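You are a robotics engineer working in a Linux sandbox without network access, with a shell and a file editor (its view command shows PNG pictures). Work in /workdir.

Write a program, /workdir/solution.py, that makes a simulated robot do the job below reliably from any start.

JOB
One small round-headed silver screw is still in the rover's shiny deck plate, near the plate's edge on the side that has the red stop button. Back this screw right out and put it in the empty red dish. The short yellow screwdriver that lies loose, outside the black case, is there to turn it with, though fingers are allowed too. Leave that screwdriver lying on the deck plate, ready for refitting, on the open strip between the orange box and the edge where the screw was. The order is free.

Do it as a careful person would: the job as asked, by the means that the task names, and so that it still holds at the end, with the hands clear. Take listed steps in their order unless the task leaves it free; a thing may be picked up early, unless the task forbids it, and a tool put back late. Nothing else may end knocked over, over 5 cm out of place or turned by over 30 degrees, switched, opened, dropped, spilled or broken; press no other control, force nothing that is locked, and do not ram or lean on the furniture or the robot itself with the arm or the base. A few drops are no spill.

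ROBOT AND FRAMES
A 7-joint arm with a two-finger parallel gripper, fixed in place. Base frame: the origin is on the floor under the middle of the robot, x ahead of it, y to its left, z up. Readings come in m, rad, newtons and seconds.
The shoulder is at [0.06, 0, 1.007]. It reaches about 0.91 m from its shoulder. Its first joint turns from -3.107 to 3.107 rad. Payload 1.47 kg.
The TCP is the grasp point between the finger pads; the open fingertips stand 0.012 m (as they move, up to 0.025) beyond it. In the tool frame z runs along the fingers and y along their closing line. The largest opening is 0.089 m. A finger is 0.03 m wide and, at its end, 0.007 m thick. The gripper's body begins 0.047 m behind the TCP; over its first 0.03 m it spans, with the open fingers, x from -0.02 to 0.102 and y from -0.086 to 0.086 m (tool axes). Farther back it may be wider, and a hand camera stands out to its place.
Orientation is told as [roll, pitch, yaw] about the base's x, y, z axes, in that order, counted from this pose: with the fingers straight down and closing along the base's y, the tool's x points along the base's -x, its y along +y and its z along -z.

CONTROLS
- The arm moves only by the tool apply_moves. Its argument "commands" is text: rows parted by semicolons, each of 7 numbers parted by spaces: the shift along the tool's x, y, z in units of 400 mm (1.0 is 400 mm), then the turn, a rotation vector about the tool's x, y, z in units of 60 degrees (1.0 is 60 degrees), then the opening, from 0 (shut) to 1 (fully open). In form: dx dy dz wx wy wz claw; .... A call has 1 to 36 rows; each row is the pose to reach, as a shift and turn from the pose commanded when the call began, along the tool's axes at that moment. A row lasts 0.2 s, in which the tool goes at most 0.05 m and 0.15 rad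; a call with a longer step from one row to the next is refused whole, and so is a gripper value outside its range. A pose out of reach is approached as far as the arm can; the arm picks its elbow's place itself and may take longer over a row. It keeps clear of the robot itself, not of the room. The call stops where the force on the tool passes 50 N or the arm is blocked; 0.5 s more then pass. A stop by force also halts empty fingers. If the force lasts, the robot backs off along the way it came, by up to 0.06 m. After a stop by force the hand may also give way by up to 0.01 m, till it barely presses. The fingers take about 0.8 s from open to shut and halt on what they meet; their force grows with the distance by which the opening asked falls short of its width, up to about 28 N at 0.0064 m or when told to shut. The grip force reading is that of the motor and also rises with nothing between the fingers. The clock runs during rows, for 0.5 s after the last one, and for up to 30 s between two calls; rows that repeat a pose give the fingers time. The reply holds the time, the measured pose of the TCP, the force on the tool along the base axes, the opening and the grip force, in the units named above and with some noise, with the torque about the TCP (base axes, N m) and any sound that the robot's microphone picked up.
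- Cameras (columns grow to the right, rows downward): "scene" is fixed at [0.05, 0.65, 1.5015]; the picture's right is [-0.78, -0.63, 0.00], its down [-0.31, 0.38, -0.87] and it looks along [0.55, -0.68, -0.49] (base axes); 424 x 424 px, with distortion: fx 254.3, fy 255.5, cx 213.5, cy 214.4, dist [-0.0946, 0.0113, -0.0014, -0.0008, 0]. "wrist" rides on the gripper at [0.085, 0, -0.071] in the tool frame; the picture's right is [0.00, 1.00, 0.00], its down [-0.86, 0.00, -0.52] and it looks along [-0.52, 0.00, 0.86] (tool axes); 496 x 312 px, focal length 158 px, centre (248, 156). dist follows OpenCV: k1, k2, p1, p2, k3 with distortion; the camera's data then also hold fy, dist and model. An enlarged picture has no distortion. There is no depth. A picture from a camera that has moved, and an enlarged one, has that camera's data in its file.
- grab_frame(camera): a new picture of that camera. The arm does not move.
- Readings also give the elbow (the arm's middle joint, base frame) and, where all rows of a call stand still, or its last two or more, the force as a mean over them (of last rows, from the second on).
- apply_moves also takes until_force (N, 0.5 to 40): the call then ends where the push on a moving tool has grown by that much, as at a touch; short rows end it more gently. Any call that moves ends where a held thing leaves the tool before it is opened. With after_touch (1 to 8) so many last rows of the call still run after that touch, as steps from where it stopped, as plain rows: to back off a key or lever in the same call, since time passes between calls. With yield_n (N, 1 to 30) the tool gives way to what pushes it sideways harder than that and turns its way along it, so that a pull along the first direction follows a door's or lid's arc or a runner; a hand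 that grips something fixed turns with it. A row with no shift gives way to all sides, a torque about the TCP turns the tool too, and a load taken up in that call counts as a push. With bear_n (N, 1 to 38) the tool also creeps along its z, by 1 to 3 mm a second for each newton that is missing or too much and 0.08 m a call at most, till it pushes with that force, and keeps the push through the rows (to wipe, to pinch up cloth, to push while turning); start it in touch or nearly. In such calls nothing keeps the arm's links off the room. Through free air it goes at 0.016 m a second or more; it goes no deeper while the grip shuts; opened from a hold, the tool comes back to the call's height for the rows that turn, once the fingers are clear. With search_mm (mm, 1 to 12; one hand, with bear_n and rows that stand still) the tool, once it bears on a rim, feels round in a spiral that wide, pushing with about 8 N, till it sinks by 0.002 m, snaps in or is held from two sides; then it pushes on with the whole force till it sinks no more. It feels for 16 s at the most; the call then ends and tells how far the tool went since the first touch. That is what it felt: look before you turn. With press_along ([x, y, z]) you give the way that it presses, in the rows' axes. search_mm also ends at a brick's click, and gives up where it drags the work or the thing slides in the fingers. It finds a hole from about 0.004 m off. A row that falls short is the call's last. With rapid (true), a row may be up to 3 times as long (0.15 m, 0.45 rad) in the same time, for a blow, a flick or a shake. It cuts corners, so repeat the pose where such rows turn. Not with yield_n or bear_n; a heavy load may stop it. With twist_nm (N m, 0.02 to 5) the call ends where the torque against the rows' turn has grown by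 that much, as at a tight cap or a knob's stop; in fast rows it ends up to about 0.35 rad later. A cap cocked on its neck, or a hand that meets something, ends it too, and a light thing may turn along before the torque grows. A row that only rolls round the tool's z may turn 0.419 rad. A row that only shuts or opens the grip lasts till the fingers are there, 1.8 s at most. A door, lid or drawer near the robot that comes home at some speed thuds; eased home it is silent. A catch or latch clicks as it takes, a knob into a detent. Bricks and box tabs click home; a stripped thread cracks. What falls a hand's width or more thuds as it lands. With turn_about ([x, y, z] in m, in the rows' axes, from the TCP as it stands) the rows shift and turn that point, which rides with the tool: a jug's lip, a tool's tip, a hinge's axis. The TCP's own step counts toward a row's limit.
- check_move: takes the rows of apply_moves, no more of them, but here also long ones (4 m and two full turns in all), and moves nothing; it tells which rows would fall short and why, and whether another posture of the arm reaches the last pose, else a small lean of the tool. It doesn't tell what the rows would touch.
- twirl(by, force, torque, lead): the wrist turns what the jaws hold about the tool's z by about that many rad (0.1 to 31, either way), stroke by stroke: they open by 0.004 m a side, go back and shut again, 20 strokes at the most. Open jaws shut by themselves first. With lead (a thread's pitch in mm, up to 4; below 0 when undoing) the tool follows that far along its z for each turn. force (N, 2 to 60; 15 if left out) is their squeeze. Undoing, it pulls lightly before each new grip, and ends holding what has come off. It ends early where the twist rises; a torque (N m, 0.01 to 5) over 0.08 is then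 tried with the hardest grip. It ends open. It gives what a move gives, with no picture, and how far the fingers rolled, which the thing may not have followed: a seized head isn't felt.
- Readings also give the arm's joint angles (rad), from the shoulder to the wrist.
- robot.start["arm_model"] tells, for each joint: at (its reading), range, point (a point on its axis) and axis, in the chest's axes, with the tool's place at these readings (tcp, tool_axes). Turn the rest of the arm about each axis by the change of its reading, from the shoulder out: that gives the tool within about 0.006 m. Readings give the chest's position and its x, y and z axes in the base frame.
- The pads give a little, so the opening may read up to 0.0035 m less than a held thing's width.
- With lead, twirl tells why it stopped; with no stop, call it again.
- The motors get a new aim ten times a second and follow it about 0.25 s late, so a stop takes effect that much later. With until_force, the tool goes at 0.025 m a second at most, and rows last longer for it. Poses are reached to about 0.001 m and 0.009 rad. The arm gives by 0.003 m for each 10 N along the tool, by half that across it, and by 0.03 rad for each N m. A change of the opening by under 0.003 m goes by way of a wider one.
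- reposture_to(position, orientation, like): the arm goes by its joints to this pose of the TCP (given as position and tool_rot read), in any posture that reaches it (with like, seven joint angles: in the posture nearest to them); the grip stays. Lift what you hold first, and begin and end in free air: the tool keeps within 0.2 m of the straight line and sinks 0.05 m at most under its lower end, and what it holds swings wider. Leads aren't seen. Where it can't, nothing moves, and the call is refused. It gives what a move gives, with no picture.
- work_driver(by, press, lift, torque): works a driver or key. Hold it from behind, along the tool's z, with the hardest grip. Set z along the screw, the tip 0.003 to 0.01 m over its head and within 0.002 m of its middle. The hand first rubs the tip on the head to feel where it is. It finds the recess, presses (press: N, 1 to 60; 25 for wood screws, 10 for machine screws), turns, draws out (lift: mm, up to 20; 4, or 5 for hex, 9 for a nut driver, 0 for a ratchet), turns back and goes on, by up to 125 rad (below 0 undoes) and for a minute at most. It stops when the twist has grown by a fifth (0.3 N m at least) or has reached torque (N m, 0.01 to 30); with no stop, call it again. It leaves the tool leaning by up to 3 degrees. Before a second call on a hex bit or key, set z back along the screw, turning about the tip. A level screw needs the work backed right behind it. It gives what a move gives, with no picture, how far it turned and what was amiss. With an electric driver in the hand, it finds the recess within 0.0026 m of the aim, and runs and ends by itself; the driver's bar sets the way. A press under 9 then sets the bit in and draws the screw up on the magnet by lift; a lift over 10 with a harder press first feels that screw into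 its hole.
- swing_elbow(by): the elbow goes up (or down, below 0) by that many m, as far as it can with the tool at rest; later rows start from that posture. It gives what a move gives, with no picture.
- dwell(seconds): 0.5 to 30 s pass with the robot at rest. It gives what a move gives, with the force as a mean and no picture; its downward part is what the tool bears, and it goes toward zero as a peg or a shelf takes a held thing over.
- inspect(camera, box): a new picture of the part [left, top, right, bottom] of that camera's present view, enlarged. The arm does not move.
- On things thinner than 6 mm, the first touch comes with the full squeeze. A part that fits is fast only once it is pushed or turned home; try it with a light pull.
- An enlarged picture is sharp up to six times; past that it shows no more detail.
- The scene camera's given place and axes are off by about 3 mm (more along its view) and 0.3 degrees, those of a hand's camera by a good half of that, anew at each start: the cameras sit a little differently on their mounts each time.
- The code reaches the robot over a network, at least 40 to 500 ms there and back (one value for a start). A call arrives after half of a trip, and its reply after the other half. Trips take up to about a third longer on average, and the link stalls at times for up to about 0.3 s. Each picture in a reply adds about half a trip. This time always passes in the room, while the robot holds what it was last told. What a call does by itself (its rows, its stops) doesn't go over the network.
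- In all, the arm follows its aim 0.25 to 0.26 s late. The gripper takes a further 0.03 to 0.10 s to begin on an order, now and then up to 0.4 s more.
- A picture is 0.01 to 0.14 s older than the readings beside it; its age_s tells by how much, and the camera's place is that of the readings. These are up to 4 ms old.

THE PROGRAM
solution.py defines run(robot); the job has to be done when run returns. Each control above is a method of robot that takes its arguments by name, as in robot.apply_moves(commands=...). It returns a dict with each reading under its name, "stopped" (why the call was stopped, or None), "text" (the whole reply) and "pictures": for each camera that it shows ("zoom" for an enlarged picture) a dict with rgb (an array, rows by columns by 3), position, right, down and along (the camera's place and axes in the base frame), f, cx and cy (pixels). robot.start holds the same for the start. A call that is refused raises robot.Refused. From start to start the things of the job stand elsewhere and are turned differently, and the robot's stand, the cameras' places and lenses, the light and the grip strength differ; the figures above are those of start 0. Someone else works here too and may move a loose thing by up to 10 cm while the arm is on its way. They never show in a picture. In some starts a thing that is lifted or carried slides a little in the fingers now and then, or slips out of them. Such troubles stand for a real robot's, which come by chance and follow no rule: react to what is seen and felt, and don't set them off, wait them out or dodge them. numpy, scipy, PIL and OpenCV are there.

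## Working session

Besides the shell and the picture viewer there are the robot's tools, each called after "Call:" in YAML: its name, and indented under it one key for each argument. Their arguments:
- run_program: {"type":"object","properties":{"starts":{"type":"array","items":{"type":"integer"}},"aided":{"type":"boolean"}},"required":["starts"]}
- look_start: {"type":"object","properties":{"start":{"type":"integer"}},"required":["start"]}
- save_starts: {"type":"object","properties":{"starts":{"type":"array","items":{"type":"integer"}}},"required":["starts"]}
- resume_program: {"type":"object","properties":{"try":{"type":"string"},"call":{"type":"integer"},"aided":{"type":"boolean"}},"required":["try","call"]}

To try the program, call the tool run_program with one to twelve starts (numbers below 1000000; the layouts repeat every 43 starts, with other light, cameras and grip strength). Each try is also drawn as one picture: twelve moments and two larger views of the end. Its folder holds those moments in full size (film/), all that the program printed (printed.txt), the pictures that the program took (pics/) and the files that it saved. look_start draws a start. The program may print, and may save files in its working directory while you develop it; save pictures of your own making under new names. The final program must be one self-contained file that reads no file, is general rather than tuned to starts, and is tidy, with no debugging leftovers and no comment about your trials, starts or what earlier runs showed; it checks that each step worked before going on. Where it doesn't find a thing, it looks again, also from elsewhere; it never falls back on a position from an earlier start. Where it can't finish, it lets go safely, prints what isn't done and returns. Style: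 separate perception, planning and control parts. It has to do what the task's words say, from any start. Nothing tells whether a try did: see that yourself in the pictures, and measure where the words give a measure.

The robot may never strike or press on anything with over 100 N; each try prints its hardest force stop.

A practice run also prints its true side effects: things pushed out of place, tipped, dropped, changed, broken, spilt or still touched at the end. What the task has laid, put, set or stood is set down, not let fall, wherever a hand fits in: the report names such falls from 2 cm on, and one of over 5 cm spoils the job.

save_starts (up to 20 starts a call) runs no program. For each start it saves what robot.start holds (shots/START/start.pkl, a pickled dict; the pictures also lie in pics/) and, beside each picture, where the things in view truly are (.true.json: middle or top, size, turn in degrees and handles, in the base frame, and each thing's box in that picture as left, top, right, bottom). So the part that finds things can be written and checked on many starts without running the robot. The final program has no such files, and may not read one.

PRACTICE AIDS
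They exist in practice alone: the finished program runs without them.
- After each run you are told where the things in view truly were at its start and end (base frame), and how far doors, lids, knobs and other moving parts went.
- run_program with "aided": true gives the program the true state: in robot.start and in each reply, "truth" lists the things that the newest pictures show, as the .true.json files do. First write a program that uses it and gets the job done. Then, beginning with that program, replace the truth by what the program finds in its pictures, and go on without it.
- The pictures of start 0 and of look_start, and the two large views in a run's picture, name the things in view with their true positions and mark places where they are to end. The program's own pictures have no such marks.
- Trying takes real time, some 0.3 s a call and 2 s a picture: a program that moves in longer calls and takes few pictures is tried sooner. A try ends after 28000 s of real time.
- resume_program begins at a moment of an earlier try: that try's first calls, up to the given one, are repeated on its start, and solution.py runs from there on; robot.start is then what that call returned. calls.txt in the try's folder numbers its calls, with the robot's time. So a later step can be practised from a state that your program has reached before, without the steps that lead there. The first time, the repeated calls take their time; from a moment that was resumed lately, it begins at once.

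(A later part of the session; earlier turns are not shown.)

```bash
cd /workdir && sed -n 1,330p src/p4_control.py
```

```text
# ======================================================================================
# Control
# ======================================================================================

SCREW_OPENING = 0.02

# Where the hand's camera looks from and what it looks at, in the rover's frame.
BUTTON_LOOKS = ([0.06, -0.14, 0.25], [0.0, -0.17, 0.24], [0.12, -0.12, 0.28])
SCREW_LOOKS = ([-0.01, -0.13, 0.21], [-0.13, -0.13, 0.21], [-0.07, -0.17, 0.2], [-0.03, -0.1, 0.25],
               [-0.12, -0.1, 0.25])
DECK_LOOKS = (([-0.02, -0.16, 0.22], [-0.02, -0.01, 0.0]), ([-0.13, -0.12, 0.2], [-0.02, -0.01, 0.0]),
              ([0.08, -0.14, 0.22], [-0.02, -0.01, 0.0]))
TABLE_LOOKS = (([-0.05, -0.33, -0.03], [-0.05, -0.14, -0.32]), ([-0.03, -0.25, -0.14], [-0.15, -0.02, -0.32]),
               ([-0.08, -0.25, -0.15], [0.1, -0.1, -0.3]), ([-0.42, -0.1, 0.05], [-0.33, 0.05, -0.33]),
               ([0.0, -0.2, -0.21], [-0.25, 0.05, -0.31]), ([-0.3, -0.38, 0.05], [-0.4, -0.25, -0.32]),
               ([0.2, -0.42, 0.05], [0.3, -0.27, -0.3]))


class Trouble(Exception):
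    """A step did not work."""


class Slip(Trouble):
    """A held thing has left the fingers."""


@dataclass
class Load:
    """A thing in the fingers, told in the tool's frame; the z of its pose is its upper side."""
    name: str
    pose: Pose
    spheres: np.ndarray
    least_width: float


class Arm:
    """The robot's controls in terms of poses, with the latest readings."""

    def __init__(self, robot):
        self.robot, self.kin, self.opening = robot, Kinematics(robot.start), FULL_OPENING
        self.note(robot.start)

    def note(self, reply, aimed=None):
        self.q, self.width = np.array(reply["joint angles"]), reply["width"]
        self.force = np.array(reply.get("mean force", reply["wrist_force"]))
        self.stopped = reply["stopped"]
        self.at = Pose(np.array(reply["position"]),
                       Rotation.from_euler("xyz", reply["tool_rot"]).as_matrix() @ FINGERS_DOWN)
        self.aimed = self.at if self.stopped or aimed is None else aimed

    def follow(self, rows, **options):
        """Run rows of (pose, opening). True if they ran to their end."""
        lines = []
        for pose, opening in rows:
            step = self.aimed.relative(pose)
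            spin = Rotation.from_matrix(step.R).as_rotvec(degrees=True)
            lines.append(" ".join(f"{n:.6f}" for n in (*step.p / 0.4, *spin / 60, opening / FULL_OPENING)))
        try:
            self.note(self.robot.apply_moves(commands="; ".join(lines), **options), rows[-1][0])
        except self.robot.Refused as refusal:
            raise Trouble(f"the arm refused a move: {refusal}")
        self.opening = rows[-1][1]
        return not self.stopped

    def glide(self, pose, step=0.015, hold=0, **options):
        """Go straight to a pose near by. True if nothing stopped the hand."""
        start, change = self.aimed, self.aimed.relative(pose)
        spin = Rotation.from_matrix(change.R).as_rotvec()
        count = int(min(30, 1 + max(np.linalg.norm(change.p) / step, np.linalg.norm(spin) / 0.13)))
        rows = [(start.carrying(Pose(t * change.p, Rotation.from_rotvec(t * spin).as_matrix())), self.opening)
                for t in np.linspace(0, 1, count + 1)[1:]]
        return self.follow(rows + rows[-1:] * hold, **options)

    def settle(self, pose, **options):
        """Go to a pose in free air, and take out what the arm's give has left over."""
        if not self.glide(pose, **options):
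            return False
        self.aimed = self.at
        return self.glide(pose, hold=2)

    def grip(self, opening):
        self.follow([(self.aimed, opening)] * 3)

    def rest(self):
        self.note(self.robot.dwell(seconds=0.5), self.aimed)

    def swing(self, q, halvings=2):
        """Go straight by the joints to the posture q, if need be in shorter legs. True if nothing stopped it."""
        pose = self.kin.tool(q)
        try:
            self.note(self.robot.reposture_to(
                position=pose.p.tolist(), like=q.tolist(),
                orientation=Rotation.from_matrix(pose.R @ FINGERS_DOWN).as_euler("xyz").tolist()), pose)
        except self.robot.Refused:
            if halvings:
                return self.swing((self.q + q) / 2, halvings - 1) and self.swing(q, halvings - 1)
            self.glide(pose, until_force=8)
        return not self.stopped

    def hand(self):
        spheres = hand_spheres(self.width)
        return np.c_[self.at.out(spheres[:, :3]), spheres[:, 3]]

    def look(self, camera="wrist"):
        return View(self.robot.grab_frame(camera=camera)["pictures"][camera], self.hand())

    def look_closely(self, point, span):
        """An enlarged picture from the hand's camera that shows about this span round a point."""
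        lens = self.robot.start["pictures"]["wrist"]
        size = np.array(lens["rgb"].shape[1::-1], float)
        local = EYE.into(self.at.into(point))
        depth = max(local[2], 0.01)
        half = size / 2 * np.clip(lens["f"] * span / depth / size[1], 1 / 6, 0.9)
        middle = np.clip([lens["cx"], lens["cy"]] + lens["f"] * local[:2] / depth, half, size - half)
        reply = self.robot.inspect(camera="wrist", box=np.r_[middle - half, middle + half].tolist())
        return View(reply["pictures"]["zoom"], self.hand())


def giving_way(force, axis):
    """The shift across an axis that relieves the hand of part of a sideways force."""
    sideways = force - np.dot(force, axis) * axis
    return unit(sideways) * np.interp(np.linalg.norm(sideways), [2, 12], [0, 0.002])


class Job:
    """The steps of the job, with what is known of the things so far."""

    def __init__(self, robot):
        self.arm = Arm(robot)
        self.start_views = [View(robot.start["pictures"][name], self.arm.hand()) for name in ("scene", "wrist")]
        self.rover = self.driver = self.load = None
        self.dish, self.trail = DishTracker(), []

    # ---- moving and watching ----

    def space(self, width=None, with_driver=True, floor=TABLE_Z):
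        return Space(self.arm.kin, self.rover, width or max(self.arm.width, 0.01), self.dish.pose,
                     driver_spheres(self.driver) if with_driver and self.driver is not None else None,
                     self.load and self.load.spheres, floor)

    def check_load(self):
        if self.load is not None and self.arm.width < self.load.least_width:
            self.load = None
            raise Slip("it slipped out of the fingers")

    def swing(self, q):
        arrived = self.arm.swing(q)
        self.check_load()
        if not arrived:
            raise Trouble(f"the arm was stopped: {self.arm.stopped}")

    def travel(self, space, goals, changed=lambda: False):
        """Go to the first of the goal postures that has a clear way, and return its index.

        changed is asked after each leg; if it says yes, the move is broken off and None returned.
        Where the arm ends a leg in another posture than the planned one, the rest is planned anew.
        """
        arm = self.arm
        for index, goal in enumerate(goals):
            for _ in range(4):
                stops = plan_path(space, arm.q, goal)
                if stops is None and self.retrace(space):
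                    stops = plan_path(space, arm.q, goal)
                if stops is None:
                    break
                for q in stops:
                    self.trail.append(arm.q)
                    self.swing(q)
                    if changed():
                        return None
                    if q is not stops[-1] and np.abs(arm.q - q).max() > 0.2:
                        break
                else:
                    return index
        raise Trouble("there is no clear way for the arm")

    def retrace(self, space):
        """Go back the way the arm came till it is in the open. True if it moved."""
        length = len(self.trail)
        while self.trail and not space.in_the_open(self.arm.q[None])[0]:
            self.swing(self.trail.pop())
        return len(self.trail) < length

    def look_from(self, eye, target):
        """Aim the hand's camera; both places are told in the rover's frame. True if it got there."""
        space = self.space(floor=TABLE_Z + DISH_HEIGHT)
        try:
            self.travel(space, plan_look(space, self.arm.q, self.rover.out(eye), self.rover.out(target)))
        except Slip:
            raise
        except Trouble:
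            return False
        self.arm.rest()
        return True

    def watch(self, view=None):
        """Note where a view, or else a new one from the hand, shows the loose things. Returns the view."""
        view = view or self.arm.look()
        self.dish.take(view, self.rover)
        if self.load is None or self.load.name != "screwdriver":
            self.driver = see_loose_driver(view, self.rover, self.driver) or self.driver
        print("DBG watch", self.dish.pose and (self.rover.into(self.dish.pose.p), self.dish.pose.R[2, 2]), self.dish.sure, len(self.dish.views), self.driver and (self.rover.into(self.driver.out([0.045, 0, 0])), self.rover.relative(self.driver).R[:2, 0]))
        return view

    def look_for_driver(self):
        """The pose of the screwdriver if the hand's camera shows it now, else None."""
        return see_loose_driver(self.arm.look(), self.rover, self.driver)

    def search(self, looks, found):
        """Look from one place after another till something is found."""
        for eye, target in looks:
            if not found() and self.look_from(eye, target):
                self.watch()

    def take(self, grip, above, widths):
        """Go down to a grip by touch and shut the fingers. True if they hold a thing of a width in this range.

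        If not, the open hand goes back to the pose above.
        """
        arm = self.arm
        if not arm.glide(grip, step=0.003, until_force=3):
            arm.glide(arm.aimed.shifted(0.0015 * EZ))
        if arm.at.p[2] < grip.p[2] + 0.008:
            arm.grip(0.0)
        if widths[0] < arm.width < widths[1]:
            return True
        arm.grip(PICK_OPENING)
        arm.glide(above, step=0.008)
        return False

    def let_go(self):
        """Set what the fingers hold down on the table."""
        arm = self.arm
        if self.load is None:
            return
        space = self.space()
        try:
            self.travel(space, plan_setting_down(space, arm.q, self.load.pose.R[:, 2]))
        except Slip:
            return
        above = arm.aimed
        arm.glide(above.shifted(-0.075 * EZ), step=0.0025, until_force=2.5)
        arm.glide(arm.aimed.shifted(0.001 * EZ))
        arm.grip(arm.width + 0.012)
        self.load = None
        arm.glide(above)

    # ---- the rover ----

    def find_rover(self):
        arm, views = self.arm, self.start_views
        for roll in (0.8, -1.6, None):
            self.rover, score = see_rover(views, arm.kin.points[0])
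            if score > 0.4:
                break
            if roll is None:
                raise Trouble("the rover was not found")
            arm.glide(Pose(arm.aimed.p + 0.05 * EZ, arm.aimed.R @ turn(EZ, roll * -np.sign(arm.q[6]))))
            views = [arm.look("scene"), arm.look()]
        arm.grip(SCREW_OPENING)
        eye, ray = self.find_button()
        self.rover = rover_through(self.find_screw(), eye, ray)
        for view in views:
            self.watch(view)

    def find_button(self):
        """Place the rover by its stop button. Returns the camera's place and its ray toward the button."""
        button = self.rover.out(BUTTON)
        for eye in BUTTON_LOOKS:
            if self.look_from(eye, BUTTON):
                view = self.arm.look_closely(button, 0.16)
                ray = see_button(view, self.rover)
                if ray is not None:
                    self.rover = self.rover.shifted(view.on_plane(ray, button) - button)
                    return view.eye.p, ray
        raise Trouble("the stop button was not found")

    def find_screw(self):
        """The top of the screw's head, from sightings that agree."""
        sightings, near = [], Pose(self.rover.out(SCREW_TOP), self.rover.R)
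        for eye in SCREW_LOOKS:
            if not self.look_from(eye, SCREW_TOP):
                continue
            view = self.arm.look_closely(near.p, 0.06)
            sighting = view.eye.p, see_screw_heads(view, near, 0.022)
            for earlier in sightings:
                top = match_screw(earlier, sighting, self.rover)
                if top is not None:
                    return top
            sightings.append(sighting)
        raise Trouble("the screw was not found")

    # ---- the screw ----

    def find_dish(self):
        """The dish's pose; while there is doubt about it, it is looked at from more places."""
        self.search(TABLE_LOOKS, lambda: self.dish.sure)
        if self.dish.pose is None:
            raise Trouble("the dish was not found")
        self.dish.sure = True
        return self.dish.pose

    def move_screw(self):
        self.find_dish()
        self.take_screw_out()
        for _ in range(4):
            try:
                self.put_screw_in_dish()
            except Slip:
                if self.screw_shows_in_dish():
                    return
                self.fetch_fallen_screw()
                continue
            if not self.screw_shows_in_dish():
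                print("The screw was released inside the dish, but the camera cannot see it there.")
            return
        raise Trouble("it kept slipping out of the fingers")

    def take_screw_out(self):
        """Undo the screw; where that goes wrong, look for it anew, as the rover may have rolled."""
        for tries_left in (2, 1, 0):
            try:
                return self.unscrew()
            except Trouble:
                self.arm.grip(SCREW_OPENING)
                self.arm.glide(self.arm.aimed.shifted(0.03 * self.rover.R[:, 2]), step=0.005)
                self.find_button()
                if not tries_left:
```

```bash
cd /workdir && sed -n 330,610p src/p4_control.py; cat dev/dbg.py
```

```text
                if not tries_left:
                    raise
                self.rover = self.rover.shifted((self.find_screw() - self.rover.out(SCREW_TOP)) * [1, 1, 0])

    def line_up_on_screw(self):
        """Bring the hand over the screw. Returns the tool's poses for the first grip and over it."""
        arm, up = self.arm, self.rover.R[:, 2]
        top = self.rover.out(SCREW_TOP)
        space = self.space(SCREW_OPENING)
        ways = plan_strokes(space, arm.q, top)
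        R = ways[self.travel(space, [q for q, _ in ways])][1]
        hover, points, tools = arm.aimed, [], []
        for roll in (-STROKE, 0):
            arm.glide(Pose(hover.p, hover.R @ turn(EZ, roll)), hold=1)
            view = arm.look_closely(top, 0.03)
            heads = see_screw_heads(view, Pose(top, self.rover.R), 0.007)
            if heads:
                points.append(view.on_plane(heads[0][0], top, up))
                tools.append(arm.at)
        if len(points) == 2:
            top = axis_from_turned_sightings(points, tools, up)
        arm.grip(0.0)

        def over(height):
            return Pose(top - height * R[:, 2], R)

        arm.settle(over(FINGER_REACH + 0.006))
        if arm.glide(over(FINGER_REACH - 0.007), step=0.0007, until_force=2.5):
            arm.glide(over(FINGER_REACH + 0.006))
            raise Trouble("the fingertips did not meet the screw")
        top = top + up * (np.dot(arm.at.p - top, up) - SHUT_REACH)
        arm.glide(over(FINGER_REACH + 0.003))
        arm.grip(SCREW_OPENING)
        self.rover = self.rover.shifted(top - self.rover.out(SCREW_TOP))
        return over(SCREW_GRIP), hover

    def unscrew(self):
        """Turn the screw with the fingers, stroke by stroke, till a light pull lifts it out."""
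        grip, hover = self.line_up_on_screw()
        arm, up = self.arm, self.rover.R[:, 2]
        arm.settle(grip.shifted(0.0095 * up))
        if not arm.glide(grip, step=0.002, until_force=5):
            raise Trouble("the fingers met something beside the screw")
        arm.grip(SCREW_OPENING)
        unloaded = arm.force

        def turned(share, lift):
            return Pose(grip.p + lift * up, grip.R @ turn(EZ, -share * STROKE))

        def holds_back():
            if abs(arm.width - SCREW_HEAD) > 0.002:
                raise Trouble("the fingers are not on the screw's head")
            print("DBG", (arm.force - unloaded).round(2), arm.width, grip.into(arm.at.p).round(4))
            return abs(np.dot(arm.force - unloaded, up)) > 0.8

        for _ in range(60):
            if not arm.follow([(turned(t, 0.0015 * t), 0.0) for t in (0, 0, 1 / 3, 2 / 3, 1, 1, 1, 1)]):
                raise Trouble("a stroke was stopped")
            if not holds_back():
                arm.glide(turned(1, 0.004), hold=3)
                if not holds_back():
                    arm.glide(turned(1, 0.014), step=0.004)
                    arm.glide(Pose(hover.p, hover.R @ turn(EZ, -STROKE)))
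                    self.load = Load("screw", Pose(SCREW_GRIP * EZ, FINGERS_DOWN), SCREW_IN_HAND, 0.002)
                    return
            grip = grip.shifted(SCREW_PITCH * STROKE / (2 * np.pi) * up + giving_way(arm.force - unloaded, up))
            arm.follow([(turned(t, 0), SCREW_OPENING) for t in (1, 1, 1, 2 / 3, 1 / 3, 0)])
        raise Trouble("the screw did not come free")

    def hover_over_dish(self, opening, tolerance):
        """Bring the screw over the dish. False if the dish turns out to be elsewhere."""
        arm, planned = self.arm, self.find_dish()

        def moved(by):
            if np.linalg.norm(arm.at.p - planned.p) < 0.3:
                self.watch()
            return self.dish.pose is None or np.linalg.norm(
                self.dish.pose.out(DISH_HEIGHT * EZ) - planned.out(DISH_HEIGHT * EZ)) > by

        space = self.space(opening)
        near = np.linalg.norm(arm.at.p - planned.p) < 0.13
        goals = (plan_hover(space, arm.q, 0) if near else []) or plan_hover(space, arm.q, 600)
        if not goals:
            raise Trouble("the hand cannot reach into the dish")
        if self.travel(space, goals, lambda: moved(tolerance + 0.01)) is None:
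            return False
        arm.rest()
        return not moved(tolerance)

    def put_screw_in_dish(self):
        arm = self.arm
        self.check_load()
        opening = arm.width + 0.009
        for attempt in range(10):
            if not self.hover_over_dish(opening, 0.005 + 0.001 * attempt):
                continue
            hover = arm.aimed
            if not arm.glide(plan_lowering(self.space(opening), arm.q)[0], step=0.004, until_force=2.5):
                arm.glide(arm.aimed.shifted(0.003 * EZ))
            self.watch()
            print("DBG drop", self.dish.pose and (self.dish.pose.into(arm.at.out(self.space().load_middle)), screw_fall(self.space(), arm.at)))
            inside = self.dish.pose is not None and screw_fall(self.space(), arm.at) < WORST_FALL
            if inside:
                arm.grip(opening)
            arm.glide(hover, step=0.008)
            arm.grip(0.0)
            if inside and arm.width < self.load.least_width:
                self.load = None
                return arm.grip(opening)
            self.check_load()
        raise Trouble("the hand did not get into the dish")

    def screw_shows_in_dish(self):
        dish = self.dish.pose
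        for look in (None, *TABLE_LOOKS[:4]) if dish is not None else ():
            if look is None or self.look_from(look[0], self.rover.into(dish.p)):
                if see_screw_in_dish(self.arm.look_closely(dish.p, 0.15), dish):
                    return True
        return False

    def fetch_fallen_screw(self):
        """Look for the screw on the table and pick it up."""
        self.arm.grip(PICK_OPENING)
        for eye, target in TABLE_LOOKS:
            if self.look_from(eye, target):
                places = see_fallen_screws(self.watch(), self.rover, self.rover.out(target), self.driver)
                print("DBG fallen", [self.rover.into(p) for p in places])
                if any(self.pick_screw(place) for place in places[:3]):
                    return
        raise Trouble("it slipped out of the fingers and was not found again within reach")

    def pick_screw(self, place):
        """Pick the screw off the table, if a close look shows it near this place. True if that worked."""
        arm, space = self.arm, self.space(PICK_OPENING)
        approaches = plan_screw_pick(space, arm.q, place)
        try:
            planned = approaches[self.travel(space, [q for q, _ in approaches])][1]
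        except Trouble:
            return False
        arm.settle(backed_off(planned), until_force=4)
        for _ in range(3):
            seen = see_fallen_screws(arm.look_closely(place, 0.1), self.rover, place, self.driver)
            near = [spot for spot in seen if np.linalg.norm(spot - place) < 0.03]
            print("DBG close", [self.rover.into(p) for p in near])
            if not near:
                return False
            grip = planned.shifted(near[0] - place - 0.003 * EZ)
            arm.settle(backed_off(grip, 0.03), until_force=4)
            if self.take(grip, backed_off(planned), (0.003, SCREW_LENGTH + 0.004)):
                held = arm.at.relative(Pose(near[0], np.eye(3)))
                held.p[1] = 0
                self.load = Load("screw", held, np.array([[*held.p, SCREW_HEAD / 2]]), 0.002)
                arm.glide(backed_off(planned), step=0.006)
                return True
        return False

    # ---- the screwdriver ----

    def move_driver(self):
        trouble = Trouble("it did not stay in place")
        for _ in range(8):
            on_deck = self.rover.into(self.arm.at.p)[2] > 0
            self.search(DECK_LOOKS + TABLE_LOOKS if on_deck else TABLE_LOOKS + DECK_LOOKS,
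                        lambda: self.driver is not None)
            if self.driver is None:
                raise Trouble("it was not found")
            if lies_on_strip(self.rover, self.driver):
                return
            try:
                self.pick_driver()
                self.lay_driver()
            except Trouble as latest:
                print("DBG trouble", latest)
                trouble = latest
                self.let_go()
                self.arm.grip(PICK_OPENING)
                self.driver = self.look_for_driver()
        raise trouble

    def pick_driver(self):
        """Grip the screwdriver crosswise and lift it."""
        arm, planned = self.arm, self.driver

        def moved():
            if np.linalg.norm(arm.at.p - planned.p) < 0.2:
                self.driver = self.look_for_driver() or self.driver
            return planned.distance(self.driver) > 0.015

        approaches = plan_pick(self.space(PICK_OPENING, with_driver=False), arm.q, planned)
        taken = self.travel(self.space(PICK_OPENING), [q for q, _ in approaches], moved)
        if taken is None:
            raise Trouble("it was moved")
        arm.grip(PICK_OPENING)
        above, grip_on_driver = arm.aimed, planned.relative(approaches[taken][1])
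        on_handle = is_held_by_handle(approaches[taken][1].relative(planned))
        for height in (0.035, 0.025):
            arm.settle(backed_off(self.driver.carrying(grip_on_driver), height), until_force=4)
            seen = self.look_for_driver() or (None if on_handle else self.driver)
            if seen is None or planned.distance(seen) > 0.02:
                arm.glide(above)
                raise Trouble("it was moved")
            self.driver = seen
        thickness = 2 * (HANDLE_RADIUS if on_handle else SHAFT_RADIUS)
        if not self.take(self.driver.carrying(grip_on_driver), above, (thickness - 0.004, thickness + 0.004)):
            raise Trouble("the fingers did not close on it")
        held = arm.at.relative(self.driver)
        held.p[1] = 0
        self.load, self.driver = Load("screwdriver", held, driver_spheres(held), 0.4 * thickness), None
        self.note_slide()
        arm.glide(plan_lift(self.space(), arm.aimed), step=0.006)
        self.check_load()

    def note_slide(self):
        """Look at how the screwdriver sits in the fingers. True if it has slid."""
        if not is_held_by_handle(self.load.pose):
            return False
        slide = see_slide(self.arm.look(), self.arm.at.carrying(self.load.pose))
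        print("DBG slide", slide, self.load.pose.p, self.arm.width)
        if abs(slide) > 0.007:
            held = self.load.pose.carrying(Pose(slide * EX, np.eye(3)))
            self.load.pose, self.load.spheres = held, driver_spheres(held)
        return abs(slide) > 0.007

    def lay_driver(self):
        """Lay the held screwdriver on the strip, by touch, and take the hand away."""
        arm, up = self.arm, self.rover.R[:, 2]
        for _ in range(3):
            space = self.space(RELEASE_OPENING)
            approaches = plan_laying(space, arm.q, self.load.pose)
            pose = approaches[self.travel(space, [q for q, _ in approaches])][1]
            arm.rest()
            if not self.note_slide():
                break
        arm.glide(pose.shifted(0.012 * up), step=0.005, until_force=3)
        for _ in range(3):
            self.check_load()
            arm.glide(pose.shifted(-0.01 * up), step=0.001, until_force=2)
            if np.dot(arm.at.p - pose.p, up) < 0.004:
                break
        print("DBG laid", self.rover.R.T @ (arm.at.p - pose.p), self.rover.R.T @ pose.R[:, 2])
        if not arm.stopped or np.dot(arm.at.p - pose.p, up) > 0.012:
            arm.glide(pose.shifted(0.025 * up), step=0.005)
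            raise Trouble("it did not come to rest on the deck")
        arm.glide(arm.aimed.shifted(0.001 * up))
        arm.grip(RELEASE_OPENING)
        self.load, self.driver = None, arm.at.carrying(self.load.pose)
        arm.glide(backed_off(arm.aimed, 0.025), step=0.005)
        self.withdraw()
        seen = self.look_for_driver()
        stayed = seen is not None and np.linalg.norm(seen.p - self.driver.p) < 0.03
        self.driver = facing_as(seen, self.driver) if stayed else seen

    def withdraw(self):
        """Take the hand clear of everything."""
        return any(self.look_from(*look) for look in DECK_LOOKS)


def attempt(step, otherwise):
    """Run a step; if it does not work, say what is left undone. True if it worked."""
    try:
        step()
    except Trouble as trouble:
        print(f"Not done: {otherwise} ({trouble}).")
        return False
    return True


def run(robot):
    job = Job(robot)
    if not attempt(job.find_rover, "neither the screw nor the screwdriver has been moved"):
        return
    for step, otherwise in ((job.move_screw, "the screw is not in the dish"),
                            (job.move_driver, "the screwdriver is not on the strip")):
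        if not attempt(step, otherwise) and not attempt(job.let_go, "the fingers still hold it"):
            return
    if not job.space().in_the_open(job.arm.q[None])[0]:
        job.withdraw()


# ---- development only ----
np.set_printoptions(precision=4, suppress=True, linewidth=200)
_run = run
def run(robot):
    import time, traceback, builtins
    global print
    logf=open('log.txt','w')
    def print(*a,**k):
        builtins.print(*a,file=logf,flush=True,**k)
        t=str(a[0]) if a else ''
        if not t.startswith(('  ','>>','<<','DBG')): builtins.print(*a,**k)
    class Spy:
        def __init__(s): s.start=robot.start; s.Refused=robot.Refused; s.n=0; s.truth={}; s.rov=None; s.show(robot.start)
        def show(s,r):
            out=[]
            for t in r.get('truth',[]):
                if t['name']=='rover deck' and s.rov is None:
                    s.rov=rover_pose(t['top'][0],t['top'][1],np.radians(t['yaw'])); s.rov.p[2]=t['top'][2]; s.yaw=t['yaw']
            for t in r.get('truth',[]):
                if t['name'] in('deck screw','red parts dish','short cross screwdriver','rover deck','computer mouse') and s.rov is not None:
                    c=np.array(t.get('centre',t.get('top'))); key=(tuple(c),t.get('yaw'),t.get('tilt'))
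                    if s.truth.get(t['name'])!=key:
                        s.truth[t['name']]=key; out.append('%s %s yaw %.0f tilt %s'%(t['name'][:10],s.rov.into(c).round(3),(t['yaw']-s.yaw+180)%360-180,t.get('tilt')))
            if out: print('      TRUE',' | '.join(out))
        def __getattr__(s,name):
            f=getattr(robot,name)
            def g(**kw):
                try: r=f(**kw)
                except robot.Refused as e:
                    print('   REFUSED',name,e,np.round(kw.get('like',0),2)); raise
                s.n+=1
                if 'position' in r:
                    extra=''
                    if name=='reposture_to': dq=np.abs(np.array(r['joint angles'])-kw['like']).max(); extra='dq %.2f'%dq+(' like %s'%np.round(kw['like'],2) if dq>0.1 else '')
                    p=np.array(r['position'])
                    if s.rov is not None: p=s.rov.into(p)
                    print('  #%d %s t=%.1f'%(s.n,name[:5],r['time']),p,'q',np.round(r['joint angles'],2),'F',r['wrist_force'],'w',r['width'],extra,(r['stopped'] or '')[:70], [x for x in r['text'].split('\n') if 'sound' in x or 'heard' in x or 'micro' in x] or '')
                else:
                    print('  #%d %s'%(s.n,name[:7]))
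                s.show(r)
                return r
            return g
    for cls in (Job,):
      for nm in [n for n in vars(cls) if n[0]!='_' and callable(getattr(cls,n)) and n not in('space','travel','check_load','watch','search','note_slide','look_for_driver','swing')]:
        def wrap(f,nm=nm):
            def g(self,*a,**k):
                print('>>',nm,*[x for x in a if isinstance(x,(list,tuple,str,float,int))]); r=f(self,*a,**k)
                if nm=='look_from' and not r: print('look failed',*a)
                if nm in('find_rover','line_up_on_screw'): print('<<',nm,'rover',self.rover.p,np.degrees(np.arctan2(self.rover.R[1,0],self.rover.R[0,0])),'screw top',self.rover.out(SCREW_TOP))
                return r
            return g
        if not hasattr(cls,'_wrapped'): setattr(cls,nm,wrap(getattr(cls,nm)))
      cls._wrapped=True
    if not hasattr(Trouble,'_w'):
        Trouble._w=True
        def ini(self,*a): Exception.__init__(self,*a); print('trouble:',*[str(x)[:90] for x in a]) if 'stay in place' not in str(a) else None
        Trouble.__init__=ini
    try: _run(Spy())
    except Exception: print('CRASH',traceback.format_exc())
```

```bash
cd /workdir && cat src/p2_see.py
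```

```text
# ======================================================================================
# Perception
# ======================================================================================

def ramp(x, zero, one):
    return np.clip((x - zero) / (one - zero), 0, 1)


class View:
    """A picture with its camera, freed of distortion. The hand is given as spheres."""

    def __init__(self, picture, hand):
        self.eye = Pose(np.array(picture["position"], float),
                        np.stack([picture["right"], picture["down"], picture["along"]], axis=1))
        self.f, self.centre = picture["f"], np.array([picture["cx"], picture["cy"]])
        rgb = np.ascontiguousarray(picture["rgb"], np.float32) / 255
        self.shape = rgb.shape[:2]
        if "dist" in picture:
            pinhole = np.array([[self.f, 0, self.centre[0]], [0, self.f, self.centre[1]], [0, 0, 1]])
            lens = pinhole.copy()
            lens[1, 1] = picture.get("fy", self.f)
            rgb = cv2.undistort(rgb, lens, np.array(picture["dist"], float), None, pinhole)
        self.rgb = rgb
        hue, self.saturation, self.value = cv2.split(cv2.cvtColor(cv2.GaussianBlur(rgb, (0, 0), 0.6), cv2.COLOR_RGB2HSV))
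        self.hue = (hue + 90) % 360 - 90
        self.rays = self.ray(np.stack(np.meshgrid(np.arange(self.shape[1]), np.arange(self.shape[0])), axis=-1))
        self.open, self.ranges = np.ones(self.shape, bool), None
        for centre, radius in zip(hand[:, :3] - self.eye.p, 1.2 * hand[:, 3]):
            if np.linalg.norm(centre) > 1.5 * radius:
                self.open &= self.rays @ centre < np.sqrt(centre @ centre - radius ** 2)

    def pixel(self, points):
        local = self.eye.into(points)
        return self.centre + self.f * local[..., :2] / np.maximum(local[..., 2:], 1e-3)

    def scale(self, point):
        """Pixels to the metre at this point."""
        return self.f / max(self.eye.into(point)[2], 0.03)

    def ray(self, pixels):
        flat = (np.asarray(pixels, float) - self.centre) / self.f
        return unit(flat @ self.eye.R[:, :2].T + self.eye.R[:, 2])

    def on_plane(self, rays, point, normal=EZ):
        """Where these rays meet a plane; those that miss it end far away."""
        reach = np.dot(point - self.eye.p, normal) / np.minimum(rays @ normal, -0.02)
        return self.eye.p + rays * reach[..., None]

    def sample(self, image, points, outside=0.0):
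        """The image's values at these points, which are given as rows of points."""
        at = self.pixel(points).astype(np.float32)
        return cv2.remap(image.astype(np.float32), at, None, cv2.INTER_LINEAR, borderValue=(outside,) * 4)

    def red(self):
        return ramp(np.abs(self.hue), 17, 10) * ramp(self.saturation, 0.25, 0.4) * ramp(self.value, 0.08, 0.14)

    def wood(self):
        return ramp(np.abs(self.hue - 33), 17, 11) * ramp(self.saturation, 0.25, 0.4) * ramp(self.value, 0.2, 0.35)

    def blue(self):
        return ramp(np.abs(self.hue - 220), 35, 20) * ramp(self.saturation, 0.12, 0.25) * ramp(self.value, 0.12, 0.2)

    def yellow(self):
        least = 42 + 9 * ramp(self.value, 0.9, 1.0) * ramp(self.saturation, 0.8, 0.65)
        return ramp(self.hue - least, -2, 2) * (self.hue < 75) * (self.saturation > 0.45) * (self.value > 0.15)

    def clear_range(self, rover):
        """How far each pixel sees before it meets the rover; very far if it misses the rover."""
        if self.ranges is None:
            rays = self.rays[1::3, 1::3].reshape(-1, 3)
            ends = np.minimum(np.linalg.norm(self.on_plane(rays, TABLE_Z * EZ) - self.eye.p, axis=1), 1.6)
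            gone, going = np.zeros(len(rays)), np.arange(len(rays))
            for _ in range(30):
                free = rover_distance(rover.into(self.eye.p + rays[going] * gone[going, None]))
                gone[going] += np.maximum(free, 0.004) * (free > 0)
                going = going[(free > 0) & (gone[going] < ends[going])]
            coarse = np.where(gone < ends, gone, 99.0).reshape(self.rays[1::3, 1::3].shape[:2])
            self.ranges = cv2.resize(coarse, self.shape[::-1], interpolation=cv2.INTER_NEAREST)
        return self.ranges

    def sees_down_to(self, rover, height):
        """Which pixels see down to this height without meeting the rover."""
        return self.eye.p[2] + self.rays[..., 2] * self.clear_range(rover) < height


def blobs(mask, least, most=8):
    """The connected parts of a mask that have at least so many pixels, the largest first."""
    count, labels, stats, _ = cv2.connectedComponentsWithStats(mask.astype(np.uint8))
    areas = stats[:, cv2.CC_STAT_AREA]
    return [labels == k for k in sorted(range(1, count), key=lambda k: -areas[k])[:most] if areas[k] >= least]


def disc(radius):
    return cv2.getStructuringElement(cv2.MORPH_ELLIPSE, (2 * max(1, round(radius)) + 1,) * 2)


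def see_rover(views, shoulder):
    """The rover's rough pose, and a score of the match from -1 to 1.

    The two near tyres have to be dark, and the table round them has to have the table's colours.
    The side of the deck that has the screw is taken to be within the arm's reach.
    """
    tyre = np.concatenate([ring(0.118, y, 12) for y in (-0.026, 0.026)])[:, [0, 2, 1]]
    tyres = np.concatenate([wheel + tyre for wheel in WHEELS[:2]])
    round_tyres = [[x, y, TABLE_Z] for x, y in (
        *[(x, -0.335) for x in np.linspace(-0.5, 0.45, 14)], *[(x, -0.275) for x in np.linspace(-0.45, 0.0, 8)],
        *[(x, y) for x in (-0.5, -0.13, -0.06, 0.01, 0.38) for y in (-0.23, -0.17)], (-0.55, -0.05), (0.42, 0.0))]
    upright = rover_pose(0, 0, 0)
    points = np.r_[upright.out(tyres), round_tyres]
    on_tyre = np.arange(len(points)) < len(tyres)
    maps = []
    for view in views:
        dark = ramp(view.value, 0.42, 0.26) * ramp(view.saturation * view.value, 0.22, 0.14)
        maps.append(cv2.GaussianBlur((dark - np.maximum(view.wood(), view.blue())) * view.open, (0, 0), 1.0))

    def score(guesses):
        c, s = np.cos(guesses[:, 2:]), np.sin(guesses[:, 2:])
        x, y = points[:, 0] - guesses[:, :1], points[:, 1] - guesses[:, 1:2]
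        at = np.stack([shoulder[0] + c * x - s * y, shoulder[1] + s * x + c * y, points[:, 2] + 0 * x], axis=-1)
        seen = sum(view.sample(image, at) for view, image in zip(views, maps)) / len(views)
        return (seen[:, on_tyre].mean(1) - seen[:, ~on_tyre].mean(1)) / 2

    def grid(*ranges):
        return np.stack(np.meshgrid(*ranges, indexing="ij"), axis=-1).reshape(-1, 3)

    guesses = grid(np.arange(-0.6, 0.6, 0.03), np.arange(-0.9, -0.42, 0.03), np.radians(np.arange(0, 360, 4)))
    scores = np.concatenate([score(part) for part in np.array_split(guesses, 8)])
    near = grid(*[np.linspace(-1, 1, 11)] * 3) * [0.03, 0.03, 0.07]
    guesses = (guesses[np.argsort(-scores)[:12], None] + near).reshape(-1, 3)
    scores = score(guesses)
    x, y, yaw = guesses[np.argmax(scores)]
    origin = shoulder - turn(EZ, yaw) @ [x, y, 0]
    return rover_pose(origin[0], origin[1], yaw), scores.max()


def see_button(view, rover):
    """The ray toward the middle of the stop button's red cap, or None."""
    expected = rover.out(BUTTON)
    scale = view.scale(expected)
    red = ((view.red() > 0.5) & view.open).astype(np.uint8)
    outlines = cv2.findContours(cv2.morphologyEx(red, cv2.MORPH_CLOSE, disc(0.001 * scale)),
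                                cv2.RETR_EXTERNAL, cv2.CHAIN_APPROX_SIMPLE)[0]
    solid = cv2.morphologyEx(cv2.drawContours(red, outlines, -1, 1, -1), cv2.MORPH_OPEN, disc(0.006 * scale))
    for blob in blobs(solid, 50):
        cap = rover.into(view.on_plane(view.rays[blob], expected, rover.R[:, 2]))[:, :2].astype(np.float32)
        centre, radius = cv2.minEnclosingCircle(cap)
        if 0.75 < radius / BUTTON_RADIUS < 1.3 and np.linalg.norm(centre - BUTTON[:2]) < 0.07:
            return unit(rover.out([*centre, BUTTON[2]]) - view.eye.p)
    return None


def see_screw_heads(view, near, reach):
    """Rays toward the likeliest screw heads within reach of the pose near, with their contrast.

    A head is a dark round recess with a lighter ring all round it.
    """
    cell, recess = 0.00015, 0.0026
    side = np.arange(-reach - SCREW_HEAD, reach + SCREW_HEAD, cell)
    plane = np.stack([*np.meshgrid(side, side), np.zeros((len(side),) * 2)], axis=-1)
    light = view.sample(np.log(view.rgb.mean(2) + 0.04), near.out(plane))
    x, y = np.meshgrid(*[np.arange(-30, 31) * cell] * 2)
    radius = np.hypot(x, y)
    sector = np.floor(np.arctan2(y, x) / (np.pi / 4)) % 8

    def mean_over(mask):
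        return cv2.filter2D(light, -1, (mask / mask.sum()).astype(np.float32))

    inside, rim = np.abs(radius - recess + 0.0007) < 0.0005, np.abs(radius - recess - 0.0006) < 0.0005
    steps = np.array([mean_over(rim & (sector == k)) - mean_over(inside & (sector == k)) for k in range(8)])
    contrast = np.sqrt(np.maximum(steps, 0)).mean(0) ** 2 * (steps.min(0) > 0)
    contrast *= (np.hypot(plane[..., 0], plane[..., 1]) < reach) & (view.sample(view.open, near.out(plane)) > 0.5)
    heads = []
    for blob in blobs((contrast > 0.12) & (contrast >= 0.9 * cv2.dilate(contrast, disc(15))), 1):
        heads.append((unit(near.out(plane[blob].mean(0)) - view.eye.p), contrast[blob].max()))
    return sorted(heads, key=lambda head: -head[1])[:4]


def triangulate(eyes, rays):
    """The point nearest to the rays, and how far it is from the farthest of them."""
    across = np.eye(3) - np.einsum("ia,ib->iab", rays, rays)
    point = np.linalg.solve(across.sum(0), np.einsum("iab,ib->a", across, eyes))
    return point, np.linalg.norm(np.einsum("iab,ib->ia", across, point - np.array(eyes)), axis=1).max()


def match_screw(first, second, rover):
    """The top of the screw from two sightings (eye, heads), or None if they do not agree on one."""
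    best, top = 0, None
    for ray_a, contrast_a in first[1]:
        for ray_b, contrast_b in second[1]:
            point, miss = triangulate([first[0], second[0]], [ray_a, ray_b])
            if miss < 0.001 and abs(rover.into(point)[2] - SCREW_TOP[2]) < 0.016 and contrast_a * contrast_b > best:
                best, top = contrast_a * contrast_b, point
    return top


def rover_through(screw_top, button_eye, button_ray):
    """The pose of the rover that has its screw here and its stop button on this ray."""
    screw, button = DECK_TILT @ SCREW_TOP, DECK_TILT @ BUTTON
    seen = button_eye + button_ray * (screw_top[2] + (button - screw)[2] - button_eye[2]) / button_ray[2]
    heading = turn(EZ, np.arctan2(*(seen - screw_top)[1::-1]) - np.arctan2(*(button - screw)[1::-1]))
    return Pose(screw_top - heading @ screw, heading @ DECK_TILT)


def axis_from_turned_sightings(points, tools, up):
    """The true place of a point that was seen twice, with the hand turned about its own z.

    An error in the camera's mounting turns along with the hand, and so drops out.
    """
    rows = np.block([[np.eye(3), tool.R[:, :2]] for tool in tools] + [[up[None], np.zeros((1, 2))]])
    return np.linalg.lstsq(rows, np.r_[np.concatenate(points), up @ points[0]], rcond=None)[0][:3]


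def within_work_area(rover, points):
    x, y, _ = np.moveaxis(rover.into(points), -1, 0)
    return (-0.7 < x) & (x < 0.6) & (-0.45 < y) & (y < 0.35)


def silhouette(view, pose, hull):
    """The polygon that a convex thing covers in the picture."""
    return cv2.convexHull(np.clip(view.pixel(pose.out(hull)), -2000, 2000).astype(np.float32))


def outline(view, pose, hull=DISH_HULL):
    """How much of each pixel a convex thing covers."""
    corners = np.round(silhouette(view, pose, hull) * 16).astype(np.int32)
    return cv2.fillConvexPoly(np.zeros(view.shape, np.uint8), corners, 255, cv2.LINE_AA, 4) / np.float32(255)


def descend(misfit, guess, steps, tolerance):
    """A search for the least misfit that begins with these steps from the guess."""
    simplex = guess + np.eye(len(guess) + 1, len(guess), -1) * steps[:len(guess)]
    return minimize(misfit, guess, method="Nelder-Mead",
                    options=dict(initial_simplex=simplex, xatol=tolerance, fatol=np.inf, maxfev=300))


def dish_evidence(view, rover, near):
    """How much each pixel speaks for (above 0) or against a dish in about this place."""
    margin = view.clear_range(rover) - np.linalg.norm(near - view.eye.p)
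    red = view.red() * view.open * (margin > -0.12)
    against = (margin > -0.02) * (0.25 + 0.75 * np.maximum(view.wood(), view.blue()))
    return (red - (1 - red) * view.open * against).astype(np.float32)


@dataclass
class DishFit:
    pose: Pose
    score: float      # evidence inside the outline, in pixels
    in_sight: float   # share of the outline that is red
    error: float      # pixels that disagree, for each red one inside the outline

    def is_plain(self):
        return self.pose.R[2, 2] == 1 and self.in_sight > 0.6 and self.error < 0.1


def fit_dish(views, rover, blob):
    """The upright and the tilted pose that best explain a red blob in the last of the views."""
    last = views[-1]
    places = last.eye.p + np.outer(np.geomspace(0.07, 1.4, 120), unit(last.rays[blob > 0].mean(0)))
    places = places[np.abs(places[:, 2] - TABLE_Z - 0.035) < 0.045]
    places = [place for place in places[::max(1, len(places) // 8)] if within_work_area(rover, place)]
    if not places:
        return
    near = max(places, key=lambda p: np.vdot(outline(last, resting_dish(p[:2])), blob - 0.3))
    evidence = [dish_evidence(view, rover, near) for view in views]

    def misfit(numbers):
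        dish = resting_dish(numbers)
        if dish.R[2, 2] < 0.1 or not within_work_area(rover, dish.p):
            return 1e9
        return -sum(np.vdot(outline(view, dish), map_) for view, map_ in zip(views, evidence))

    def refined(guesses, tries):
        fits = [descend(misfit, guess, [0.01, 0.01, 0.15, 0.15], 3e-4 * len(guess))
                for guess in sorted(guesses, key=misfit)[:tries]]
        best = min(fits, key=lambda fit: fit.fun)
        dish = resting_dish(best.x)
        covered, area = outline(last, dish), cv2.contourArea(silhouette(last, dish, DISH_HULL))
        red = max(np.vdot(covered, np.maximum(evidence[-1], 0)), 1.0)
        wrong = np.vdot(covered, np.maximum(-evidence[-1], 0)) + np.vdot(1 - covered, blob)
        return DishFit(dish, -best.fun, red / max(area, 1), wrong / red)

    yield refined([place[:2] + aside[:2] for place in places for aside in np.r_[ring(0, 0, 1), ring(0.04, 0, 8)]], 1)
    yield refined([np.r_[place[:2], tilt[:2]] for place in places
                   for tilt in np.r_[ring(0.45, 0, 6), ring(1.1, 0, 10)]], 4)


def see_dish(views, rover):
    """The dish as the last view shows it, in agreement with the earlier ones, or None."""
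    last = views[-1]
    low = last.eye.p[2] + last.rays[..., 2] * np.minimum(last.clear_range(rover), 1.0) < TABLE_Z + 0.15
    red = ((last.red() > 0.5) & last.open & (low | (last.eye.p[2] < TABLE_Z + 0.15))).astype(np.uint8)
    found = []
    for blob in blobs(cv2.morphologyEx(red, cv2.MORPH_OPEN, disc(2)), 40, most=4):
        best = None
        for fit in fit_dish(views, rover, blob.astype(np.float32)):
            if best is None or fit.score > 1.12 * best.score and fit.error < 0.6 * best.error:
                best = fit
            if best.error < 0.15 or blob.sum() < 300:
                break
        if best is not None and best.in_sight > 0.15 and best.error < min(0.4, best.in_sight):
            found.append(best)
    return max(found, key=lambda fit: fit.score, default=None)


class DishTracker:
    """Where the dish is, from the views that were taken since it last moved."""

    def __init__(self):
        self.pose, self.views, self.sure = None, [], False

    def take(self, view, rover):
        fit, support = see_dish([view], rover), 0
        if self.pose is not None:
            support = np.vdot(outline(view, self.pose), dish_evidence(view, rover, self.pose.p))
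        if self.sure and fit is not None and not fit.is_plain() and np.linalg.norm(fit.pose.p - self.pose.p) > 0.17:
            fit = None
        if fit is None:
            if support < -1200:
                self.pose, self.views, self.sure = None, [], False
        elif fit.is_plain() or self.pose is None or support < 0.7 * fit.score - 200:
            self.pose, self.views, self.sure = fit.pose, [view], fit.is_plain()
        elif support > 0:
            views = self.views[-3:] + [view]
            joint = see_dish(views, rover)
            if joint is not None:
                self.pose, self.views = joint.pose, views
                self.sure |= len(views) >= 3 and joint.score > 4000


def grey_specks(view, region, ground_hue, contrast, scale):
    """Small grey things in a region of the picture that have the ground's warm hue all round."""
    ground = (np.abs(view.hue - ground_hue) < 15) & (view.saturation > 0.3)
    against_red = cv2.GaussianBlur(view.rgb[..., 1:] / (view.rgb[..., :1] + 0.05), (0, 0), 0.0005 * scale)
    standing_out = (cv2.morphologyEx(against_red, cv2.MORPH_TOPHAT, disc(0.006 * scale)) > contrast).all(2)
    specks = []
    for blob in blobs(region & view.open & standing_out, 3, most=40):
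        around = cv2.dilate(blob.astype(np.uint8), disc(0.004 * scale)).astype(bool) & ~blob
        thickness = 2 * cv2.distanceTransform(blob.astype(np.uint8), cv2.DIST_L2, 3).max() / scale
        if thickness > 0.0019 and blob.sum() < 300e-6 * scale ** 2 and ground[around].mean() > 0.7:
            specks.append(blob)
    return specks


def see_screw_in_dish(view, dish):
    """Whether a screw shows against the red inside of the dish."""
    if dish.into(view.eye.p)[2] < DISH_HEIGHT + 0.015:
        return False
    inside = outline(view, dish, ring(DISH_RIM - 0.006, DISH_HEIGHT)) > 0.5
    return bool(grey_specks(view, inside, 0, 0.22, view.scale(dish.p)))


def see_fallen_screws(view, rover, near, driver):
    """Places where a grey speck lies with plain table all round it; the view is aimed at the place near."""
    scale, wood = view.scale(near), (view.wood() > 0.1).astype(np.uint8)
    spots = view.on_plane(view.rays, TABLE.out(SCREW_HEAD / 2 * EZ))
    bare = cv2.morphologyEx(wood, cv2.MORPH_CLOSE, disc(0.007 * scale)).astype(bool)
    region = bare & (view.rays[..., 2] < -0.4) & view.sees_down_to(rover, TABLE_Z + SCREW_HEAD)
    places = [spots[speck].mean(0) for speck in grey_specks(view, region, 31, [0.07, 0.17], scale)]

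    def lies_alone(place):
        if driver is not None and np.linalg.norm(driver_spheres(driver)[:, :3] - place, axis=1).min() < 0.015:
            return False
        circle = place + ring(0.02, 0, 96)[None]
        around = view.sample(np.dstack([view.saturation, view.value]), circle)[0]
        plain = (around > 0.78 * cv2.blur(around, (1, 25))).all(1) & (around[:, 0] > 0.3)
        return plain.mean() > 0.6 and (plain | (view.sample(~view.open, circle)[0] > 0)).all()

    return [place for place in places if within_work_area(rover, place) and lies_alone(place)]


def fit_handle(view, blob, free, surface):
    """The pose of the handle that best covers a yellow blob, and the error of the fit.

    The error is 0 where the two agree; it also grows where the handle runs out of the picture.
    """
    up = surface.R[:, 2]
    spots = view.on_plane(view.rays[blob], surface.p + HANDLE_RADIUS * up, up)
    spreads, axes = np.linalg.eigh(np.cov(surface.into(spots)[:, :2].T))
    if not 0.008 ** 2 < spreads[1] < 0.06 ** 2:
        return None, np.inf
    blur = 3 + 0.002 * view.scale(spots.mean(0))
    beside = np.minimum(cv2.distanceTransform((~blob).astype(np.uint8), cv2.DIST_L2, 3) / blur, 1)
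    evidence = blob - beside * (free & view.open)

    def lying(numbers):
        return Pose(surface.out([*numbers[:2], HANDLE_RADIUS]), surface.R @ turn(EZ, numbers[2]))

    def misfit(numbers):
        return 1 - np.vdot(outline(view, lying(numbers), HANDLE_HULL), evidence) / blob.sum()

    middle, heading = surface.into(spots.mean(0))[:2], np.arctan2(axes[1, 1], axes[0, 1])
    guesses = [np.r_[middle + along * axes[:, 1], heading + flip]
               for along in np.linspace(-0.03, 0.03, 7) for flip in (0, np.pi)]
    fit = descend(misfit, min(guesses, key=misfit), [0.004, 0.004, 0.1], 0.001)
    handle = lying(fit.x)
    area = max(cv2.contourArea(silhouette(view, handle, HANDLE_HULL)), 1)
    return handle, fit.fun + 8 * max(1 - outline(view, handle, HANDLE_HULL).sum() / area, 0)


def see_shaft(view, handle, free):
    """The handle's pose, turned to the thin line that stands out most at either end, and how much it does."""
    angles = np.add.outer([0, np.pi], np.linspace(-0.15, 0.15, 21)).ravel()
    poses = [Pose(handle.p, handle.R @ turn(EZ, angle)) for angle in angles]
    shaft = np.outer(HANDLE_LENGTH / 2 + np.linspace(0.1, 0.9, 20) * SHAFT_LENGTH, EX)
    lines = [np.array([pose.out(shaft + aside * EY) for pose in poses]) for aside in (0, -0.006, 0.006)]
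    on, left, right = (view.sample(np.dstack([view.saturation, view.value]), line) for line in lines)
    stands_out = np.maximum((on - left) * (on - right), 0).sum(-1) ** 0.5
    in_sight = view.sample(free & view.open, lines[0]) > 0.9
    shafts = (stands_out * in_sight).sum(1) / np.maximum(in_sight.sum(1), 8)
    return poses[np.argmax(shafts)], shafts.max()


def facing_as(driver, expected):
    """The screwdriver's pose, with the tip at that end of the handle where it is expected."""
    return min(driver, Pose(driver.p, driver.R @ turn(EZ, np.pi)), key=expected.distance)


def see_driver(view, free, surface, expected):
    """The pose of the screwdriver on a surface (a pose whose z is its normal), or None.

    Only pixels marked as free count. It has a handle of a fuller yellow than the print on the
    blue mat, and a shaft at one end. Close to the expected pose, if any, the handle is enough.
    """
    yellow = cv2.morphologyEx(((view.yellow() > 0.5) & free).astype(np.uint8), cv2.MORPH_CLOSE, disc(2))
    found = [(0, None)]
    for blob in blobs(yellow, 25):
        around = cv2.dilate(blob.astype(np.uint8), disc(4)).astype(bool) & ~blob
        saturation = np.median(view.saturation[blob])
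        if saturation < np.interp(view.blue()[around].mean(), [0, 0.3], [0.5, 0.66]):
            continue
        handle, error = fit_handle(view, blob, free, surface)
        if error > 1.6:
            continue
        pose, shaft = see_shaft(view, handle, free)
        if error < 0.9 and shaft > np.interp(view.scale(pose.p), [300, 1000], [0.03, 0.09]):
            found.append((min(shaft, 0.15) * saturation ** 3 * np.median(view.value[around]), pose))
        elif expected is not None and blob.sum() > 150 and np.linalg.norm(handle.p - expected.p) < 0.03:
            found.append((0.01, facing_as(handle, expected)))
    return max(found, key=lambda sighting: sighting[0])[1]


def see_loose_driver(view, rover, expected=None):
    """The pose of the screwdriver where it lies on the table or on the deck, or None."""
    near = within_work_area(rover, view.on_plane(view.rays, TABLE.p))
    found = see_driver(view, near & view.sees_down_to(rover, TABLE_Z + 2 * HANDLE_RADIUS), TABLE, expected)
    if found is None and rover.into(view.eye.p)[2] > 0.04:
        spots = rover.into(view.on_plane(view.rays, rover.out(HANDLE_RADIUS * EZ), rover.R[:, 2]))[..., :2]
        found = see_driver(view, ((spots > OPEN_DECK[0]) & (spots < OPEN_DECK[1])).all(-1), rover, expected)
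    return found


def see_slide(view, expected):
    """How far the held screwdriver sits along its axis from its expected pose; 0 if it is not seen."""
    under = expected.shifted(-HANDLE_RADIUS * expected.R[:, 2])
    seen = see_driver(view, np.ones(view.shape, bool), under, expected)
    return expected.into(seen.p)[0] if seen is not None and expected.distance(seen) < 0.05 else 0.0


def lies_on_strip(rover, driver):
    x, y, z = rover.into(driver.out(SHAFT_LENGTH / 2 * EX))
    return abs(x) < STRIP_HALF[0] - 0.005 and abs(y) < STRIP_HALF[1] - 0.005 and z > 0
```

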